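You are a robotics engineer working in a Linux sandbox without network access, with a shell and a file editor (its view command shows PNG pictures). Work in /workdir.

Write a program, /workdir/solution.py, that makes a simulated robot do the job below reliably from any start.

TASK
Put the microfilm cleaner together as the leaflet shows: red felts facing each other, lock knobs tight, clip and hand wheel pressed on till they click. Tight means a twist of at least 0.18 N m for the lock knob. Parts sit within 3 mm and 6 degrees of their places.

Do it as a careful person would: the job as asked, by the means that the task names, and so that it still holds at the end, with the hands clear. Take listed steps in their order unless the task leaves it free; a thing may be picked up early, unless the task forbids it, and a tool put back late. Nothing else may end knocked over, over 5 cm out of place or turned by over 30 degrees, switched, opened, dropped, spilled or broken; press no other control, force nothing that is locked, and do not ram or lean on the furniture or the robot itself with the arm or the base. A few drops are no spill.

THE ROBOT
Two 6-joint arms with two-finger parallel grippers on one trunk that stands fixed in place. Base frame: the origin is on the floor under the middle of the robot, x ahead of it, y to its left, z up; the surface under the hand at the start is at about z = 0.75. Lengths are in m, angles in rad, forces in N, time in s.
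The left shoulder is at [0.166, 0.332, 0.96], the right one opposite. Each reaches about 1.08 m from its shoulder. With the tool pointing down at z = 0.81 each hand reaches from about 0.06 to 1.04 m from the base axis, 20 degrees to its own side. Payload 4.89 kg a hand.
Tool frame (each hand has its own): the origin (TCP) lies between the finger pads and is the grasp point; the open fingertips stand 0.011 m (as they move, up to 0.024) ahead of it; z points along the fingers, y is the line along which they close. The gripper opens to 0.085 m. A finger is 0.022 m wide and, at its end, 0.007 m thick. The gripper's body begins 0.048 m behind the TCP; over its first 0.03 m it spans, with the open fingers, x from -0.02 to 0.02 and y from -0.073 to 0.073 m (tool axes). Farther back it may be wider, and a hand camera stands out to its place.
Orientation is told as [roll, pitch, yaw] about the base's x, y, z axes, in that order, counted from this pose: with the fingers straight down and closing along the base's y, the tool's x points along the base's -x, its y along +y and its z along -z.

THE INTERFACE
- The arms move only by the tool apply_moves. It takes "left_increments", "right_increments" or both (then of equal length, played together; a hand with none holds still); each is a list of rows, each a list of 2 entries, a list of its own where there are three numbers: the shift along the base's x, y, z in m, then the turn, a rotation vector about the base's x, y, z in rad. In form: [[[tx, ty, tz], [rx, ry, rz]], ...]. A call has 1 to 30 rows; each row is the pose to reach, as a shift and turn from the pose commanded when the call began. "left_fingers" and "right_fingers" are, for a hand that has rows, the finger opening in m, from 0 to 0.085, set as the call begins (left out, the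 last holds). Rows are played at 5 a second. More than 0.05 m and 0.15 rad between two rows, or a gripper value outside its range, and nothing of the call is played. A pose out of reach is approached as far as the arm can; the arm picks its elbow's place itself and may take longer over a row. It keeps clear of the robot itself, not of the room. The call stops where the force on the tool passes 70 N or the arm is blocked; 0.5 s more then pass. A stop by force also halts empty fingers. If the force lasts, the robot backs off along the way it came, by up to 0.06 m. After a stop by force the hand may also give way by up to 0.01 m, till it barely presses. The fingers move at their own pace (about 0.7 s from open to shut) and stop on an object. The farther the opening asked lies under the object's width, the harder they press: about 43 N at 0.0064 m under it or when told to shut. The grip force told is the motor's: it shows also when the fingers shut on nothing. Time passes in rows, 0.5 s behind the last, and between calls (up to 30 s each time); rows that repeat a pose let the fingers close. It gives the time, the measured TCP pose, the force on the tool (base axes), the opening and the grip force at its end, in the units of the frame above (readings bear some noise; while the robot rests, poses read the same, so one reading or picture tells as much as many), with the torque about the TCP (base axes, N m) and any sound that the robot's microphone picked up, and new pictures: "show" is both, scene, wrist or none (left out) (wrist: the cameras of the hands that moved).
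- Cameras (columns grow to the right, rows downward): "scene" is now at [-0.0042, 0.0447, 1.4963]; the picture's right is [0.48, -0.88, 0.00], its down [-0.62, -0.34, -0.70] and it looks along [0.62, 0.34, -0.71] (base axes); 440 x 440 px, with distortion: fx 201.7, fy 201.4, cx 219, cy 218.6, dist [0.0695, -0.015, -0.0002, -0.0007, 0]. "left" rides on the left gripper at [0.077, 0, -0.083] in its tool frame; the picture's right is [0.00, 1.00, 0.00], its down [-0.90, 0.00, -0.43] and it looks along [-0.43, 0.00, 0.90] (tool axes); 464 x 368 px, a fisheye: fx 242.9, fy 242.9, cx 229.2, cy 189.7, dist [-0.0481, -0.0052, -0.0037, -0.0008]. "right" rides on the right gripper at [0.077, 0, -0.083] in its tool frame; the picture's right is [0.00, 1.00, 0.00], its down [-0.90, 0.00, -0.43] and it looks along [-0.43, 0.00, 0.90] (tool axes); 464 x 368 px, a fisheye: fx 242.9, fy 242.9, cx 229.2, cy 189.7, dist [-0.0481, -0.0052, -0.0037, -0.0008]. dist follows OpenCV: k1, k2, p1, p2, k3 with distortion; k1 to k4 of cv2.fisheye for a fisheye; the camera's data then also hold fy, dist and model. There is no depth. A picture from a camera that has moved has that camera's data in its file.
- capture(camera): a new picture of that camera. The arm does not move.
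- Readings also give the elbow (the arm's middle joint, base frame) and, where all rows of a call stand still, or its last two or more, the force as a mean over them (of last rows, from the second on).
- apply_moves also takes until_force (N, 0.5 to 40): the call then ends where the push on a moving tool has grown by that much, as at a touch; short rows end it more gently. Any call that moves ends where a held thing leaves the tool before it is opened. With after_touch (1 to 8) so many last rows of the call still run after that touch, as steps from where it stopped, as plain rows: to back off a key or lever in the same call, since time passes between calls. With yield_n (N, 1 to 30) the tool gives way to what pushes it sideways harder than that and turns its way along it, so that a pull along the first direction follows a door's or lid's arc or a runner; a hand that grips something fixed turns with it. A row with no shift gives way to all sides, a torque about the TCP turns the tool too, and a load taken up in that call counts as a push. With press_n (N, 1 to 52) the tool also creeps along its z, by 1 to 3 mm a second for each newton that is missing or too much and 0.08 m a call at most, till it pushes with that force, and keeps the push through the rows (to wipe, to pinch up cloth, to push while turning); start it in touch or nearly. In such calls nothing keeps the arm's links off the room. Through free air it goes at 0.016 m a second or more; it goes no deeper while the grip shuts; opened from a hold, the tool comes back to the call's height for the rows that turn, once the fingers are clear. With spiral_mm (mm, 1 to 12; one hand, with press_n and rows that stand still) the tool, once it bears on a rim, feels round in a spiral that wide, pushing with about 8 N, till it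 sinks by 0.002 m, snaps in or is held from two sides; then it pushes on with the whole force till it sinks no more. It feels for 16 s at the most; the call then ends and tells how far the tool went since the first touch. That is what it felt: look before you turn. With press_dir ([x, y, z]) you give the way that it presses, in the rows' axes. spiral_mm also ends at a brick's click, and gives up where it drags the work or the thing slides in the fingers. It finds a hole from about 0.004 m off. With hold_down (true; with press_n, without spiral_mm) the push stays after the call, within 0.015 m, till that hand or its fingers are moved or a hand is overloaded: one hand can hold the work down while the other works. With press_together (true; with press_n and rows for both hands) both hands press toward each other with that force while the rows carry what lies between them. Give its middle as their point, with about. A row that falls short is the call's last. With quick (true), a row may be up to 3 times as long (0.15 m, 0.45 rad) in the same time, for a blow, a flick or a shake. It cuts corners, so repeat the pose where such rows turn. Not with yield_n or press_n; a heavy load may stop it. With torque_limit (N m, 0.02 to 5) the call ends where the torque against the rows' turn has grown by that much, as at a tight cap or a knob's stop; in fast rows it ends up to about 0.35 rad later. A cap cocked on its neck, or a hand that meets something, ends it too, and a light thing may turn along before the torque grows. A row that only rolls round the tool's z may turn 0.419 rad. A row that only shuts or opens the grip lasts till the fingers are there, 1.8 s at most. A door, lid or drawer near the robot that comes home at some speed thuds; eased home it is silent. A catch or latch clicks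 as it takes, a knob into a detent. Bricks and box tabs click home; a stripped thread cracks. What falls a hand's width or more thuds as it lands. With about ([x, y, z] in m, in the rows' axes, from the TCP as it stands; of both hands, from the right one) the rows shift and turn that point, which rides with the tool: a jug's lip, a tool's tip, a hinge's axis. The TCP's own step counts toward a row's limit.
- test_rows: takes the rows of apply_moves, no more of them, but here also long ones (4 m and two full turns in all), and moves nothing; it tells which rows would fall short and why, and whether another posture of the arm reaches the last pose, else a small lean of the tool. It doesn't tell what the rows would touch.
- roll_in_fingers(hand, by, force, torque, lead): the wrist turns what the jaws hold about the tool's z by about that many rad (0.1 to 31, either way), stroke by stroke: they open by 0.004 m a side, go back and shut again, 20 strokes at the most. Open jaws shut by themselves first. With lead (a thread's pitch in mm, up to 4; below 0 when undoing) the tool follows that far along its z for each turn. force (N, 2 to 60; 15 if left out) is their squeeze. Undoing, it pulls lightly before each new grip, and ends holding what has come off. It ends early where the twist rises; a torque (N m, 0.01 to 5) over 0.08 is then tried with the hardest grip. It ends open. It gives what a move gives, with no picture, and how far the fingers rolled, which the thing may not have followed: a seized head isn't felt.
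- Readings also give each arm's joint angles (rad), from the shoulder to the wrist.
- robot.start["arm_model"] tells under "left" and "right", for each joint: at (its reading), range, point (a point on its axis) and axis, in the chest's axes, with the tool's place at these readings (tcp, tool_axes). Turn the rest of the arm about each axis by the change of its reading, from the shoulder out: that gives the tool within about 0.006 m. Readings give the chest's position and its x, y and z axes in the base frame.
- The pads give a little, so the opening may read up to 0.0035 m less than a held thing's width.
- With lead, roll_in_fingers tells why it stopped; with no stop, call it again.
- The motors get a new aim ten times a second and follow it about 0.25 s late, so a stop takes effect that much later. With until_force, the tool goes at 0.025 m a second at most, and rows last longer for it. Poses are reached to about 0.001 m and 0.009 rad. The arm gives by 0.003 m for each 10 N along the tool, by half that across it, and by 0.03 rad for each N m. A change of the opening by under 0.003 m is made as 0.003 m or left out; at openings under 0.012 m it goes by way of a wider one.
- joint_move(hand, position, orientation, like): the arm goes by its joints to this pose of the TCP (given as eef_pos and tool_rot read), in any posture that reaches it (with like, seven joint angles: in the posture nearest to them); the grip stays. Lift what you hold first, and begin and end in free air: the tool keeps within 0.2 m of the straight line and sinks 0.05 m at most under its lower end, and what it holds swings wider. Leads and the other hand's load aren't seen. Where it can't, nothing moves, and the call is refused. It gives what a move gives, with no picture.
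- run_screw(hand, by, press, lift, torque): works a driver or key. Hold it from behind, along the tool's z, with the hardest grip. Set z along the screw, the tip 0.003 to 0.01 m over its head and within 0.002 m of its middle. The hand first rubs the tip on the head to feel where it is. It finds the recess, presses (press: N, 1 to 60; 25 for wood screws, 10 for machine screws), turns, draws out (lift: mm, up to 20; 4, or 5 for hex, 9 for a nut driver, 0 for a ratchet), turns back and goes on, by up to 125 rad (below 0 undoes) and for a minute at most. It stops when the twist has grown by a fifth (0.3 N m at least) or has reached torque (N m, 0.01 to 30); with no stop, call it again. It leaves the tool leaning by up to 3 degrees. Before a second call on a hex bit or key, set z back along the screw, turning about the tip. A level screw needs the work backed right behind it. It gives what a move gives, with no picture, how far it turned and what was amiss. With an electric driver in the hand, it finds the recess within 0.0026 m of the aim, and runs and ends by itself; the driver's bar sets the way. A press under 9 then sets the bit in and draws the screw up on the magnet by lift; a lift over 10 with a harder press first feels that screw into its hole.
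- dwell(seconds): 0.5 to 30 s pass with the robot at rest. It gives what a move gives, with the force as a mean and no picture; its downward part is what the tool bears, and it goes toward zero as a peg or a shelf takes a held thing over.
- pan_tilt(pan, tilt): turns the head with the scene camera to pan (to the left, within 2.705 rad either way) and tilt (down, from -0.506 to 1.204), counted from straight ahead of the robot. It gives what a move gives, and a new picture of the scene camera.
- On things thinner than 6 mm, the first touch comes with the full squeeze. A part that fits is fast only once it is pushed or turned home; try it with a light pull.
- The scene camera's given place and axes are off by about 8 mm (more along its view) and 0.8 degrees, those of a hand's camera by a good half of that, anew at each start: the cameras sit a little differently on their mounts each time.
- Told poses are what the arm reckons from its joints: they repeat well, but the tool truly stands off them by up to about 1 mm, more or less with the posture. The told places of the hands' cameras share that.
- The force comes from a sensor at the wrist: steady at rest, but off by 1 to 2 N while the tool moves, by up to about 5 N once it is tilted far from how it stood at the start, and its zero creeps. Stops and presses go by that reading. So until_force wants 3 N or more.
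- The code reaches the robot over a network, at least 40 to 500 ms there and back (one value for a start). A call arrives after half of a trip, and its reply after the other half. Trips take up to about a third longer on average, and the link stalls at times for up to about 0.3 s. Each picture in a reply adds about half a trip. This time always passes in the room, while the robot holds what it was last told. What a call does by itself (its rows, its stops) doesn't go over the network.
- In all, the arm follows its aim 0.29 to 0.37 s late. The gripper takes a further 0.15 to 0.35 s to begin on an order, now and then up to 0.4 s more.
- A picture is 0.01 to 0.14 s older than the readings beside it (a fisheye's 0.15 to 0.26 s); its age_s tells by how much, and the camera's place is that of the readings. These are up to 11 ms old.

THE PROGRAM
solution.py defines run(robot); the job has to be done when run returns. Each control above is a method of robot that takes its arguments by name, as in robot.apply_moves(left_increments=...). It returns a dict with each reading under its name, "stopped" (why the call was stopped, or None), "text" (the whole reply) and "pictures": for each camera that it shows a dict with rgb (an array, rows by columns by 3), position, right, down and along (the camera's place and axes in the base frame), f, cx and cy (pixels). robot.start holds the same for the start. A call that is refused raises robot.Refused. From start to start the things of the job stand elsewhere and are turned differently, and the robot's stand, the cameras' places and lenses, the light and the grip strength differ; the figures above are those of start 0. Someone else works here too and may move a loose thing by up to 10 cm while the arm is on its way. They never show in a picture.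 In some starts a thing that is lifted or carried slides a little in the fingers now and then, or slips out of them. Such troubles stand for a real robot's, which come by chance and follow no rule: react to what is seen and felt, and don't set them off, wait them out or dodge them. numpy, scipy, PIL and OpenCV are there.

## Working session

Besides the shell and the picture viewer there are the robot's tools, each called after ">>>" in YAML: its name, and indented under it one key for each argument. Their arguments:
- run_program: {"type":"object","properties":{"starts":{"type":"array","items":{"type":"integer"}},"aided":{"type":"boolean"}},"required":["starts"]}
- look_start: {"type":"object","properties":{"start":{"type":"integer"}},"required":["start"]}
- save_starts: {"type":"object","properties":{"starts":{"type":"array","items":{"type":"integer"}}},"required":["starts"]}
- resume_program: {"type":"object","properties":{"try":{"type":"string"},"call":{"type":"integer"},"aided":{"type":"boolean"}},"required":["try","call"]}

Start 0 reads:
clock: 0.0
left_eef_pos: [0.393, 0.613, 1.0458]
left_tool_rot: [0.0, 0.0, 0.0]
left_force: [0.0, 0.0, 0.0]
left_ft_torque: [0.0, 0.0, 0.0]
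left_opening: 0.0852
left_grip_force: 0.1
left_joint angles: [-0.88, -0.293, 0.0, 2.066, 1.773, 1.571, -0.881]
left_elbow: [-0.013, 0.3212, 1.367]
right_eef_pos: [0.4728, 0.0356, 1.1071]
right_tool_rot: [0.0, 0.0, 0.0]
right_force: [0.0, 0.0, 0.0]
right_ft_torque: [0.0, 0.0, 0.0]
right_opening: 0.0852
right_grip_force: 0.0
right_joint angles: [0.614, 0.258, 0.0, 1.368, 1.627, 1.571, 0.614]
right_elbow: [0.1449, -0.352, 1.3711]
chest position: [0.0, -0.0001, 0.96]
chest axes: [[1.0, 0.0004, 0.0], [-0.0004, 1.0, 0.0], [0.0, 0.0, 1.0]]
head pan, tilt: [0.499, 0.791]
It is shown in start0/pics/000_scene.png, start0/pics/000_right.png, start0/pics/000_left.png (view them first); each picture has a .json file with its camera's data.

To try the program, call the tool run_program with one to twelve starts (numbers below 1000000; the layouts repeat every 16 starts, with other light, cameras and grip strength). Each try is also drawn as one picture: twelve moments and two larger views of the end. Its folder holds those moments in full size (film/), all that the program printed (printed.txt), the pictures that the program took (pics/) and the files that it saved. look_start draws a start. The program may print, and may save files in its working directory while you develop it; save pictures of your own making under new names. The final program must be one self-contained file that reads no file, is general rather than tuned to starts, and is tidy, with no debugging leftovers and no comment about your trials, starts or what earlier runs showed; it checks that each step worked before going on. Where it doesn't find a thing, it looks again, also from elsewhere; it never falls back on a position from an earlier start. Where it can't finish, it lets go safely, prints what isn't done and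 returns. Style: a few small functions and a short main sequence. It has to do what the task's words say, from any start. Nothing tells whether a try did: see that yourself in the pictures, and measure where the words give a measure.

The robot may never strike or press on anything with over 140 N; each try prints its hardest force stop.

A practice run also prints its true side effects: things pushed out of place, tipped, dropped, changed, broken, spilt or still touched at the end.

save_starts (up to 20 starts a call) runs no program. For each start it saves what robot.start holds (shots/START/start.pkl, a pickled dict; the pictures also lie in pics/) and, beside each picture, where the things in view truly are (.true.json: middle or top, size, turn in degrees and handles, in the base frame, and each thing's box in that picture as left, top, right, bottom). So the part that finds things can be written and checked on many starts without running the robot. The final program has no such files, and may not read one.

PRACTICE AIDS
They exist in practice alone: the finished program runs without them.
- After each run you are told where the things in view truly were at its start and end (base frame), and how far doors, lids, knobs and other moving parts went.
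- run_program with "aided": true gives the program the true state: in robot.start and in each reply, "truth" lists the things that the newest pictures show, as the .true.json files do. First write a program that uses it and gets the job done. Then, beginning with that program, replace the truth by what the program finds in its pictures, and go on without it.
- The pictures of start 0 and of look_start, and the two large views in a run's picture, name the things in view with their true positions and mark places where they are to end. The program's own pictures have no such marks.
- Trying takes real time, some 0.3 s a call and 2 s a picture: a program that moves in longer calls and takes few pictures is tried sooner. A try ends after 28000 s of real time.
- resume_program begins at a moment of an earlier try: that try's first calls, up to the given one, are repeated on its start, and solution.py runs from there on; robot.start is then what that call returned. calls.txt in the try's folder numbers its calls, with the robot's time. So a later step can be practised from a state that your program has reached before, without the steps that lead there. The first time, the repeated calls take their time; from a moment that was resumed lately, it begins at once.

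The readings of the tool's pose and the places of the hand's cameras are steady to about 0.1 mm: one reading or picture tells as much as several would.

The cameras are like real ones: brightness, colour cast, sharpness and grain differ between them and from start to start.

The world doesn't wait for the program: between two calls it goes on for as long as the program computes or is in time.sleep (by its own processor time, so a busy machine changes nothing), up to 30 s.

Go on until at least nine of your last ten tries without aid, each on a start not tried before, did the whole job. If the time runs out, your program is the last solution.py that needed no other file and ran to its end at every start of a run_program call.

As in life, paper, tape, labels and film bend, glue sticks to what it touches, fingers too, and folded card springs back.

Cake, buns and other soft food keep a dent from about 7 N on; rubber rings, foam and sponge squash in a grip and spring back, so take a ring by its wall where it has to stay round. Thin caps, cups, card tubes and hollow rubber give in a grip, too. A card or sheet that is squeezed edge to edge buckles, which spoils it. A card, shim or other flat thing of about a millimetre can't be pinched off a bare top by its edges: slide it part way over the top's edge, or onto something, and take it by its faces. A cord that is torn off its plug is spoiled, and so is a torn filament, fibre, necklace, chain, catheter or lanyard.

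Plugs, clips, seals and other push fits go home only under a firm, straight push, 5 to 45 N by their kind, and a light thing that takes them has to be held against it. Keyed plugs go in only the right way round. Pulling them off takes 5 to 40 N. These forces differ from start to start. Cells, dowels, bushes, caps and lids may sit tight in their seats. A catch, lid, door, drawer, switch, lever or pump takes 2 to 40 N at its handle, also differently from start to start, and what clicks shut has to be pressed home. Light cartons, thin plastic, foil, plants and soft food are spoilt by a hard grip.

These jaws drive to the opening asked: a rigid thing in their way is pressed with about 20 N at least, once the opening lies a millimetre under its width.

```bash
cd /workdir; ls -laR . | head -50; cat start0/pics/*.json; nproc; free -g; python3 -V
```

```text
.:
total 16
drwxr-xr-x  4 agent agent 4096 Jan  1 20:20 .
drwxr-xr-x 22 root  root  4096 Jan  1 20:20 ..
drwxr-xr-x  2 agent agent 4096 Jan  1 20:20 pics
drwxr-xr-x  3 agent agent 4096 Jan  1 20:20 start0

./pics:
total 8
drwxr-xr-x 2 agent agent 4096 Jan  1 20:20 .
drwxr-xr-x 4 agent agent 4096 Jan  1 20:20 ..

./start0:
total 12
drwxr-xr-x 3 agent agent 4096 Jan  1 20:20 .
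drwxr-xr-x 4 agent agent 4096 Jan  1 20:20 ..
drwxr-xr-x 2 agent agent 4096 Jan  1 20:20 pics

./start0/pics:
total 776
drwxr-xr-x 2 agent agent   4096 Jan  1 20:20 .
drwxr-xr-x 3 agent agent   4096 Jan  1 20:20 ..
-rw-r--r-- 1 agent agent    273 Jan  1  1970 000_left.json
-rw-r--r-- 1 agent agent 234001 Jan  1  1970 000_left.png
-rw-r--r-- 1 agent agent    276 Jan  1  1970 000_right.json
-rw-r--r-- 1 agent agent 210280 Jan  1  1970 000_right.png
-rw-r--r-- 1 agent agent    278 Jan  1  1970 000_scene.json
-rw-r--r-- 1 agent agent 319632 Jan  1  1970 000_scene.png
{"position": [0.3156, 0.6138, 1.1293], "right": [0.0002, 1.0, -0.001], "down": [0.9036, 0.0003, 0.4285], "along": [0.4285, -0.001, -0.9036], "f": 242.9, "cx": 229.2, "cy": 189.7, "fy": 242.9, "dist": [-0.0481, -0.0052, -0.0037, -0.0008], "model": "fisheye", "age_s": 0.238}{"position": [0.3951, 0.0358, 1.1901], "right": [-0.0007, 1.0, -0.0005], "down": [0.9036, 0.0008, 0.4285], "along": [0.4285, -0.0002, -0.9036], "f": 242.9, "cx": 229.2, "cy": 189.7, "fy": 242.9, "dist": [-0.0481, -0.0052, -0.0037, -0.0008], "model": "fisheye", "age_s": 0.216}{"position": [-0.0042, 0.0447, 1.4963], "right": [0.4796, -0.8775, 0.0], "down": [-0.6242, -0.3412, -0.7028], "along": [0.6167, 0.3371, -0.7113], "f": 201.7, "cx": 219.0, "cy": 218.6, "fy": 201.4, "dist": [0.0695, -0.015, -0.0002, -0.0007, 0], "model": "radial", "age_s": 0.052}2
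               total        used        free      shared  buff/cache   available
Mem:               3           0           3           0           0           3
Swap:              0           0           0
Python 3.13.15
```

View /workdir/start0/pics/000_scene.png

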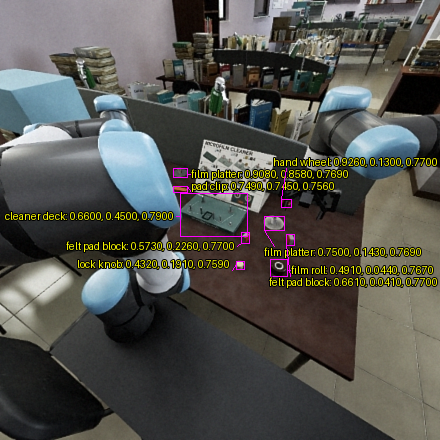

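View /workdir/start0/pics/000_right.png

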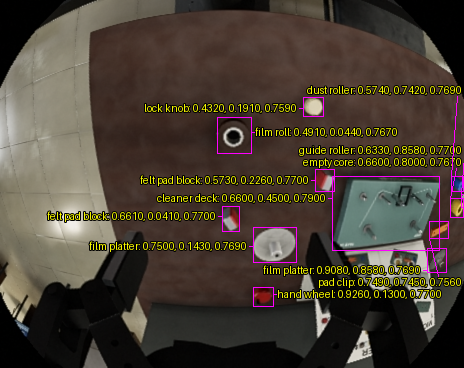

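View /workdir/start0/pics/000_left.png

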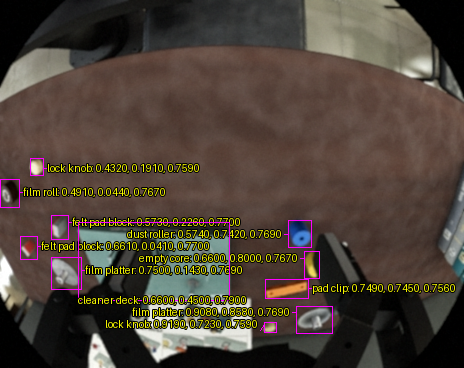

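>>> save_starts:
  starts: [0,1,2,3,4,5,6,7,8,9,10,11,12,13,14,15]

```text
shots/0: start.pkl, pics/000_scene.true.json, pics/000_right.true.json, pics/000_left.true.json
shots/1: start.pkl, pics/000_scene.true.json, pics/000_right.true.json, pics/000_left.true.json
shots/2: start.pkl, pics/000_scene.true.json, pics/000_right.true.json, pics/000_left.true.json
shots/3: start.pkl, pics/000_scene.true.json, pics/000_right.true.json, pics/000_left.true.json
shots/4: start.pkl, pics/000_scene.true.json, pics/000_right.true.json, pics/000_left.true.json
shots/5: start.pkl, pics/000_scene.true.json, pics/000_right.true.json, pics/000_left.true.json
shots/6: start.pkl, pics/000_scene.true.json, pics/000_right.true.json, pics/000_left.true.json
shots/7: start.pkl, pics/000_scene.true.json, pics/000_right.true.json, pics/000_left.true.json
shots/8: start.pkl, pics/000_scene.true.json, pics/000_right.true.json, pics/000_left.true.json
shots/9: start.pkl, pics/000_scene.true.json, pics/000_right.true.json, pics/000_left.true.json
shots/10: start.pkl, pics/000_scene.true.json, pics/000_right.true.json, pics/000_left.true.json
shots/11: start.pkl, pics/000_scene.true.json, pics/000_right.true.json, pics/000_left.true.json
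shots/12: start.pkl, pics/000_scene.true.json, pics/000_right.true.json, pics/000_left.true.json
shots/13: start.pkl, pics/000_scene.true.json, pics/000_right.true.json, pics/000_left.true.json
shots/14: start.pkl, pics/000_scene.true.json, pics/000_right.true.json, pics/000_left.true.json
shots/15: start.pkl, pics/000_scene.true.json, pics/000_right.true.json, pics/000_left.true.json
```

>>> look_start:
  start: 1

```text
clock: 0.0
left_eef_pos: [0.4966, 0.4964, 1.0419]
left_tool_rot: [0.0, 0.0, 0.0]
left_force: [0.0, 0.0, 0.0]
left_ft_torque: [0.0, 0.0, 0.0]
left_opening: 0.0851
left_grip_force: 0.1
left_joint angles: [-0.48, -0.136, 0.0, 1.957, 1.82, 1.571, -0.48]
left_elbow: [0.012, 0.387, 1.381]
right_eef_pos: [0.5582, 0.0521, 1.0623]
right_tool_rot: [0.0, -0.001, 0.0]
right_force: [0.0, 0.0, 0.0]
right_ft_torque: [0.0, 0.0, 0.0]
right_opening: 0.0851
right_grip_force: 0.0
right_joint angles: [0.562, 0.445, 0.0, 1.227, 1.674, 1.571, 0.562]
right_elbow: [0.2109, -0.317, 1.344]
chest position: [-0.0001, 0.0, 0.9601]
chest axes: [[1.0, 0.0, 0.0], [0.0, 1.0, 0.0], [0.0, 0.0, 1.0]]
head pan, tilt: [0.421, 0.946]
pictures: runs/002_start1/pics/000_scene.png, runs/002_start1/pics/000_right.png, runs/002_start1/pics/000_left.png
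```

```bash
cd /workdir; ls -R shots/0 runs; for c in scene right left; do echo $c; python3 -c "
import json,sys
d=json.load(open('shots/0/pics/000_$c.true.json'))
print(type(d))
for t in (d if isinstance(d,list) else d.items()): print(t)
"; done; python3 -c "
import pickle
d=pickle.load(open('shots/0/start.pkl','rb'))
for k,v in d.items():
    if k!='pictures': print(k,repr(v))
print({k:(list(v.keys())) for k,v in d['pictures'].items()})
"; pip list 2>/dev/null; which gcc g++ cc
```

```text
runs:
002_start1

runs/002_start1:
pics

runs/002_start1/pics:
000_left.json
000_left.png
000_right.json
000_right.png
000_scene.json
000_scene.png

shots/0:
pics
start.pkl

shots/0/pics:
000_left.json
000_left.png
000_left.true.json
000_right.json
000_right.png
000_right.true.json
000_scene.json
000_scene.png
000_scene.true.json
scene
<class 'dict'>
('time_s', 0.0)
('things', [{'name': 'film platter', 'centre': [0.908, 0.858, 0.769], 'size': [0.1, 0.1, 0.039], 'yaw': 105.0, 'tilt': 0, 'foot_top_z': [0.75, 0.789], 'box': [173, 168, 187, 177]}, {'name': 'film platter', 'centre': [0.75, 0.143, 0.769], 'size': [0.1, 0.1, 0.039], 'yaw': -54.0, 'tilt': 0, 'foot_top_z': [0.75, 0.789], 'box': [264, 216, 284, 230]}, {'name': 'film roll', 'centre': [0.491, 0.044, 0.767], 'size': [0.057, 0.057, 0.035], 'yaw': 169.0, 'tilt': 0, 'foot_top_z': [0.75, 0.785], 'box': [270, 259, 287, 276]}, {'name': 'empty core', 'centre': [0.66, 0.8, 0.767], 'size': [0.05, 0.05, 0.035], 'yaw': -84.0, 'tilt': 0, 'foot_top_z': [0.75, 0.785]}, {'name': 'guide roller', 'centre': [0.633, 0.858, 0.77], 'size': [0.024, 0.024, 0.041], 'yaw': -70.0, 'tilt': 0, 'foot_top_z': [0.75, 0.791]}, {'name': 'dust roller', 'centre': [0.574, 0.742, 0.769], 'size': [0.034, 0.034, 0.039], 'yaw': -138.0, 'tilt': 0, 'foot_top_z': [0.75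, 0.789]}, {'name': 'felt pad block', 'centre': [0.661, 0.041, 0.77], 'size': [0.03, 0.02, 0.041], 'yaw': 31.0, 'tilt': 0, 'foot_top_z': [0.75, 0.791], 'box': [286, 234, 294, 245]}, {'name': 'felt pad block', 'centre': [0.573, 0.226, 0.77], 'size': [0.03, 0.02, 0.041], 'yaw': 165.0, 'tilt': 0, 'foot_top_z': [0.75, 0.791], 'box': [241, 232, 249, 243]}, {'name': 'lock knob', 'centre': [0.919, 0.723, 0.759], 'size': [0.032, 0.032, 0.018], 'yaw': -88.0, 'tilt': 0, 'foot_top_z': [0.75, 0.768]}, {'name': 'lock knob', 'centre': [0.432, 0.191, 0.759], 'size': [0.032, 0.032, 0.018], 'yaw': -23.0, 'tilt': 0, 'foot_top_z': [0.75, 0.768], 'box': [236, 261, 244, 269]}, {'name': 'pad clip', 'centre': [0.749, 0.745, 0.756], 'size': [0.096, 0.028, 0.012], 'yaw': -78.0, 'tilt': 0, 'foot_top_z': [0.75, 0.762], 'box': [173, 186, 187, 192]}, {'name': 'hand wheel', 'centre': [0.926, 0.13, 0.77], 'size': [0.05, 0.05, 0.04], 'yaw': -60.0, 'tilt': 0, 'foot_top_z': [0.75, 0.79], 'box': [281, 199, 291, 207]}, {'name': 'cleaner deck', 'centre': [0.66, 0.45, 0.79], 'size': [0.32, 0.18, 0.08], 'yaw': -90.0, 'tilt': 0, 'foot_top_z': [0.75, 0.83], 'box': [180, 193, 247, 236]}])
right
<class 'dict'>
('time_s', 0.0)
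('things', [{'name': 'film platter', 'centre': [0.908, 0.858, 0.769], 'size': [0.1, 0.1, 0.039], 'yaw': 105.0, 'tilt': 0, 'foot_top_z': [0.75, 0.789], 'box': [427, 248, 446, 272]}, {'name': 'film platter', 'centre': [0.75, 0.143, 0.769], 'size': [0.1, 0.1, 0.039], 'yaw': -54.0, 'tilt': 0, 'foot_top_z': [0.75, 0.789], 'box': [253, 227, 296, 262]}, {'name': 'film roll', 'centre': [0.491, 0.044, 0.767], 'size': [0.057, 0.057, 0.035], 'yaw': 169.0, 'tilt': 0, 'foot_top_z': [0.75, 0.785], 'box': [217, 117, 251, 153]}, {'name': 'empty core', 'centre': [0.66, 0.8, 0.767], 'size': [0.05, 0.05, 0.035], 'yaw': -84.0, 'tilt': 0, 'foot_top_z': [0.75, 0.785], 'box': [450, 198, 463, 217]}, {'name': 'guide roller', 'centre': [0.633, 0.858, 0.77], 'size': [0.024, 0.024, 0.041], 'yaw': -70.0, 'tilt': 0, 'foot_top_z': [0.75, 0.791], 'box': [461, 194, 470, 207]}, {'name': 'dust roller', 'centre': [0.574, 0.742, 0.769], 'size': [0.034, 0.034, 0.039], 'yaw': -138.0, 'tilt': 0, 'foot_top_z': [0.75, 0.789], 'box': [451, 176, 463, 191]}, {'name': 'felt pad block', 'centre': [0.661, 0.041, 0.77], 'size': [0.03, 0.02, 0.041], 'yaw': 31.0, 'tilt': 0, 'foot_top_z': [0.75, 0.791], 'box': [222, 206, 239, 231]}, {'name': 'felt pad block', 'centre': [0.573, 0.226, 0.77], 'size': [0.03, 0.02, 0.041], 'yaw': 165.0, 'tilt': 0, 'foot_top_z': [0.75, 0.791], 'box': [315, 169, 334, 191]}, {'name': 'lock knob', 'centre': [0.919, 0.723, 0.759], 'size': [0.032, 0.032, 0.018], 'yaw': -88.0, 'tilt': 0, 'foot_top_z': [0.75, 0.768]}, {'name': 'lock knob', 'centre': [0.432, 0.191, 0.759], 'size': [0.032, 0.032, 0.018], 'yaw': -23.0, 'tilt': 0, 'foot_top_z': [0.75, 0.768], 'box': [303, 97, 323, 116]}, {'name': 'pad clip', 'centre': [0.749, 0.745, 0.756], 'size': [0.096, 0.028, 0.012], 'yaw': -78.0, 'tilt': 0, 'foot_top_z':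 [0.75, 0.762], 'box': [429, 221, 448, 238]}, {'name': 'hand wheel', 'centre': [0.926, 0.13, 0.77], 'size': [0.05, 0.05, 0.04], 'yaw': -60.0, 'tilt': 0, 'foot_top_z': [0.75, 0.79], 'box': [253, 287, 273, 306]}, {'name': 'cleaner deck', 'centre': [0.66, 0.45, 0.79], 'size': [0.32, 0.18, 0.08], 'yaw': -90.0, 'tilt': 0, 'foot_top_z': [0.75, 0.83], 'box': [332, 176, 439, 250]}])
left
<class 'dict'>
('time_s', 0.0)
('things', [{'name': 'film platter', 'centre': [0.908, 0.858, 0.769], 'size': [0.1, 0.1, 0.039], 'yaw': 105.0, 'tilt': 0, 'foot_top_z': [0.75, 0.789], 'box': [296, 306, 332, 333]}, {'name': 'film platter', 'centre': [0.75, 0.143, 0.769], 'size': [0.1, 0.1, 0.039], 'yaw': -54.0, 'tilt': 0, 'foot_top_z': [0.75, 0.789], 'box': [51, 257, 81, 289]}, {'name': 'film roll', 'centre': [0.491, 0.044, 0.767], 'size': [0.057, 0.057, 0.035], 'yaw': 169.0, 'tilt': 0, 'foot_top_z': [0.75, 0.785], 'box': [0, 179, 19, 207]}, {'name': 'empty core', 'centre': [0.66, 0.8, 0.767], 'size': [0.05, 0.05, 0.035], 'yaw': -84.0, 'tilt': 0, 'foot_top_z': [0.75, 0.785], 'box': [304, 251, 319, 278]}, {'name': 'guide roller', 'centre': [0.633, 0.858, 0.77], 'size': [0.024, 0.024, 0.041], 'yaw': -70.0, 'tilt': 0, 'foot_top_z': [0.75, 0.791]}, {'name': 'dust roller', 'centre': [0.574, 0.742, 0.769], 'size': [0.034, 0.034, 0.039], 'yaw': -138.0, 'tilt': 0, 'foot_top_z': [0.75, 0.789], 'box': [288, 220, 311, 247]}, {'name': 'felt pad block', 'centre': [0.661, 0.041, 0.77], 'size': [0.03, 0.02, 0.041], 'yaw': 31.0, 'tilt': 0, 'foot_top_z': [0.75, 0.791], 'box': [20, 236, 37, 259]}, {'name': 'felt pad block', 'centre': [0.573, 0.226, 0.77], 'size': [0.03, 0.02, 0.041], 'yaw': 165.0, 'tilt': 0, 'foot_top_z': [0.75, 0.791], 'box': [51, 215, 68, 239]}, {'name': 'lock knob', 'centre': [0.919, 0.723, 0.759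], 'size': [0.032, 0.032, 0.018], 'yaw': -88.0, 'tilt': 0, 'foot_top_z': [0.75, 0.768], 'box': [264, 322, 276, 332]}, {'name': 'lock knob', 'centre': [0.432, 0.191, 0.759], 'size': [0.032, 0.032, 0.018], 'yaw': -23.0, 'tilt': 0, 'foot_top_z': [0.75, 0.768], 'box': [30, 158, 43, 175]}, {'name': 'pad clip', 'centre': [0.749, 0.745, 0.756], 'size': [0.096, 0.028, 0.012], 'yaw': -78.0, 'tilt': 0, 'foot_top_z': [0.75, 0.762], 'box': [265, 279, 308, 298]}, {'name': 'hand wheel', 'centre': [0.926, 0.13, 0.77], 'size': [0.05, 0.05, 0.04], 'yaw': -60.0, 'tilt': 0, 'foot_top_z': [0.75, 0.79]}, {'name': 'cleaner deck', 'centre': [0.66, 0.45, 0.79], 'size': [0.32, 0.18, 0.08], 'yaw': -90.0, 'tilt': 0, 'foot_top_z': [0.75, 0.83], 'box': [78, 222, 229, 300]}])
stopped None
text 'clock: 0.0\nleft_eef_pos: [0.393, 0.613, 1.0458]\nleft_tool_rot: [0.0, 0.0, 0.0]\nleft_force: [0.0, 0.0, 0.0]\nleft_ft_torque: [0.0, 0.0, 0.0]\nleft_opening: 0.0852\nleft_grip_force: 0.1\nleft_joint angles: [-0.88, -0.293, 0.0, 2.066, 1.773, 1.571, -0.881]\nleft_elbow: [-0.013, 0.3212, 1.367]\nright_eef_pos: [0.4728, 0.0356, 1.1071]\nright_tool_rot: [0.0, 0.0, 0.0]\nright_force: [0.0, 0.0, 0.0]\nright_ft_torque: [0.0, 0.0, 0.0]\nright_opening: 0.0852\nright_grip_force: 0.0\nright_joint angles: [0.614, 0.258, 0.0, 1.368, 1.627, 1.571, 0.614]\nright_elbow: [0.1449, -0.352, 1.3711]\nchest position: [0.0, -0.0001, 0.96]\nchest axes: [[1.0, 0.0004, 0.0], [-0.0004, 1.0, 0.0], [0.0, 0.0, 1.0]]\nhead pan, tilt: [0.499, 0.791]'
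clock 0.0
left_eef_pos [0.393, 0.613, 1.0458]
left_tool_rot [0.0, 0.0, 0.0]
left_force [0.0, 0.0, 0.0]
left_ft_torque [0.0, 0.0, 0.0]
left_opening 0.0852
left_grip_force 0.1
left_joint angles [-0.88, -0.293, 0.0, 2.066, 1.773, 1.571, -0.881]
left_elbow [-0.013, 0.3212, 1.367]
right_eef_pos [0.4728, 0.0356, 1.1071]
right_tool_rot [0.0, 0.0, 0.0]
right_force [0.0, 0.0, 0.0]
right_ft_torque [0.0, 0.0, 0.0]
right_opening 0.0852
right_grip_force 0.0
right_joint angles [0.614, 0.258, 0.0, 1.368, 1.627, 1.571, 0.614]
right_elbow [0.1449, -0.352, 1.3711]
chest position [0.0, -0.0001, 0.96]
chest axes [[1.0, 0.0004, 0.0], [-0.0004, 1.0, 0.0], [0.0, 0.0, 1.0]]
head pan, tilt [0.499, 0.791]
arm_model {'left': {'at': [-0.88, -0.29356, 0.0, 2.06734, 1.7736, 1.57062, -0.88069], 'range': [[-2.96706, 2.96706], [-1.65806, 1.95477], [0.0, 0.0], [0.03491, 2.86234], [-1.15192, 4.76475], [-2.96706, 2.96706], [-3.05433, 3.05433]], 'point': [[0.06, 0.42, 0.0], [0.1664, 0.3321, 0.0], [0.1664, 0.3321, 0.0], [-0.013, 0.3207, 0.4068], [0.2317, 0.6167, 0.3278], [0.3296, 0.5358, 0.3278], [0.3933, 0.6128, 0.2278]], 'axis': [[0.0, 0.0, -1.0], [-0.7708, 0.6371, 0.0], [0.0, 0.0, 0.0], [-0.7708, 0.6371, 0.0], [0.7708, -0.6371, 0.0], [0.6371, 0.7708, -0.0001], [-0.0001, 0.0002, 1.0]], 'slides': [False, False, False, False, False, False, False], 'tcp': [0.3933, 0.6128, 0.0858], 'tool_axes': [[-1.0, 0.0007, -0.0001], [0.0007, 1.0, -0.0002], [0.0001, -0.0002, -1.0]]}, 'right': {'at': [0.61453, 0.25796, 0.0, 1.36904, 1.62717, 1.5708, 0.61418], 'range': [[-2.96706, 2.96706], [-1.65806, 1.95477], [0.0, 0.0], [0.03491, 2.86234], [-1.15192, 4.76475], [-2.96706, 2.96706], [-3.05433, 3.05433]], 'point': [[0.06, -0.42, 0.0], [-0.0196, -0.3072, 0.0], [-0.0196, -0.3072, 0.0], [0.1445, -0.3518, 0.4109], [0.4643, -0.1261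, 0.389], [0.3911, -0.0223, 0.389], [0.4728, 0.0353, 0.289]], 'axis': [[0.0, 0.0, 1.0], [-0.5766, 0.817, 0.0], [0.0, 0.0, 0.0], [-0.5766, 0.817, 0.0], [0.5766, -0.817, 0.0], [-0.817, -0.5766, -0.0003], [0.0002, 0.0002, -1.0]], 'slides': [False, False, False, False, False, False, False], 'tcp': [0.4728, 0.0353, 0.147], 'tool_axes': [[-1.0, -0.0004, -0.0002], [-0.0004, 1.0, 0.0002], [0.0002, 0.0002, -1.0]]}}
{'scene': ['position', 'right', 'down', 'along', 'f', 'cx', 'cy', 'fy', 'dist', 'model', 'age_s', 'rgb'], 'right': ['position', 'right', 'down', 'along', 'f', 'cx', 'cy', 'fy', 'dist', 'model', 'age_s', 'rgb'], 'left': ['position', 'right', 'down', 'along', 'f', 'cx', 'cy', 'fy', 'dist', 'model', 'age_s', 'rgb']}which: no gcc in (/usr/local/sbin:/usr/local/bin:/usr/sbin:/usr/bin:/sbin:/bin)
which: no g++ in (/usr/local/sbin:/usr/local/bin:/usr/sbin:/usr/bin:/sbin:/bin)
which: no cc in (/usr/local/sbin:/usr/local/bin:/usr/sbin:/usr/bin:/sbin:/bin)
```

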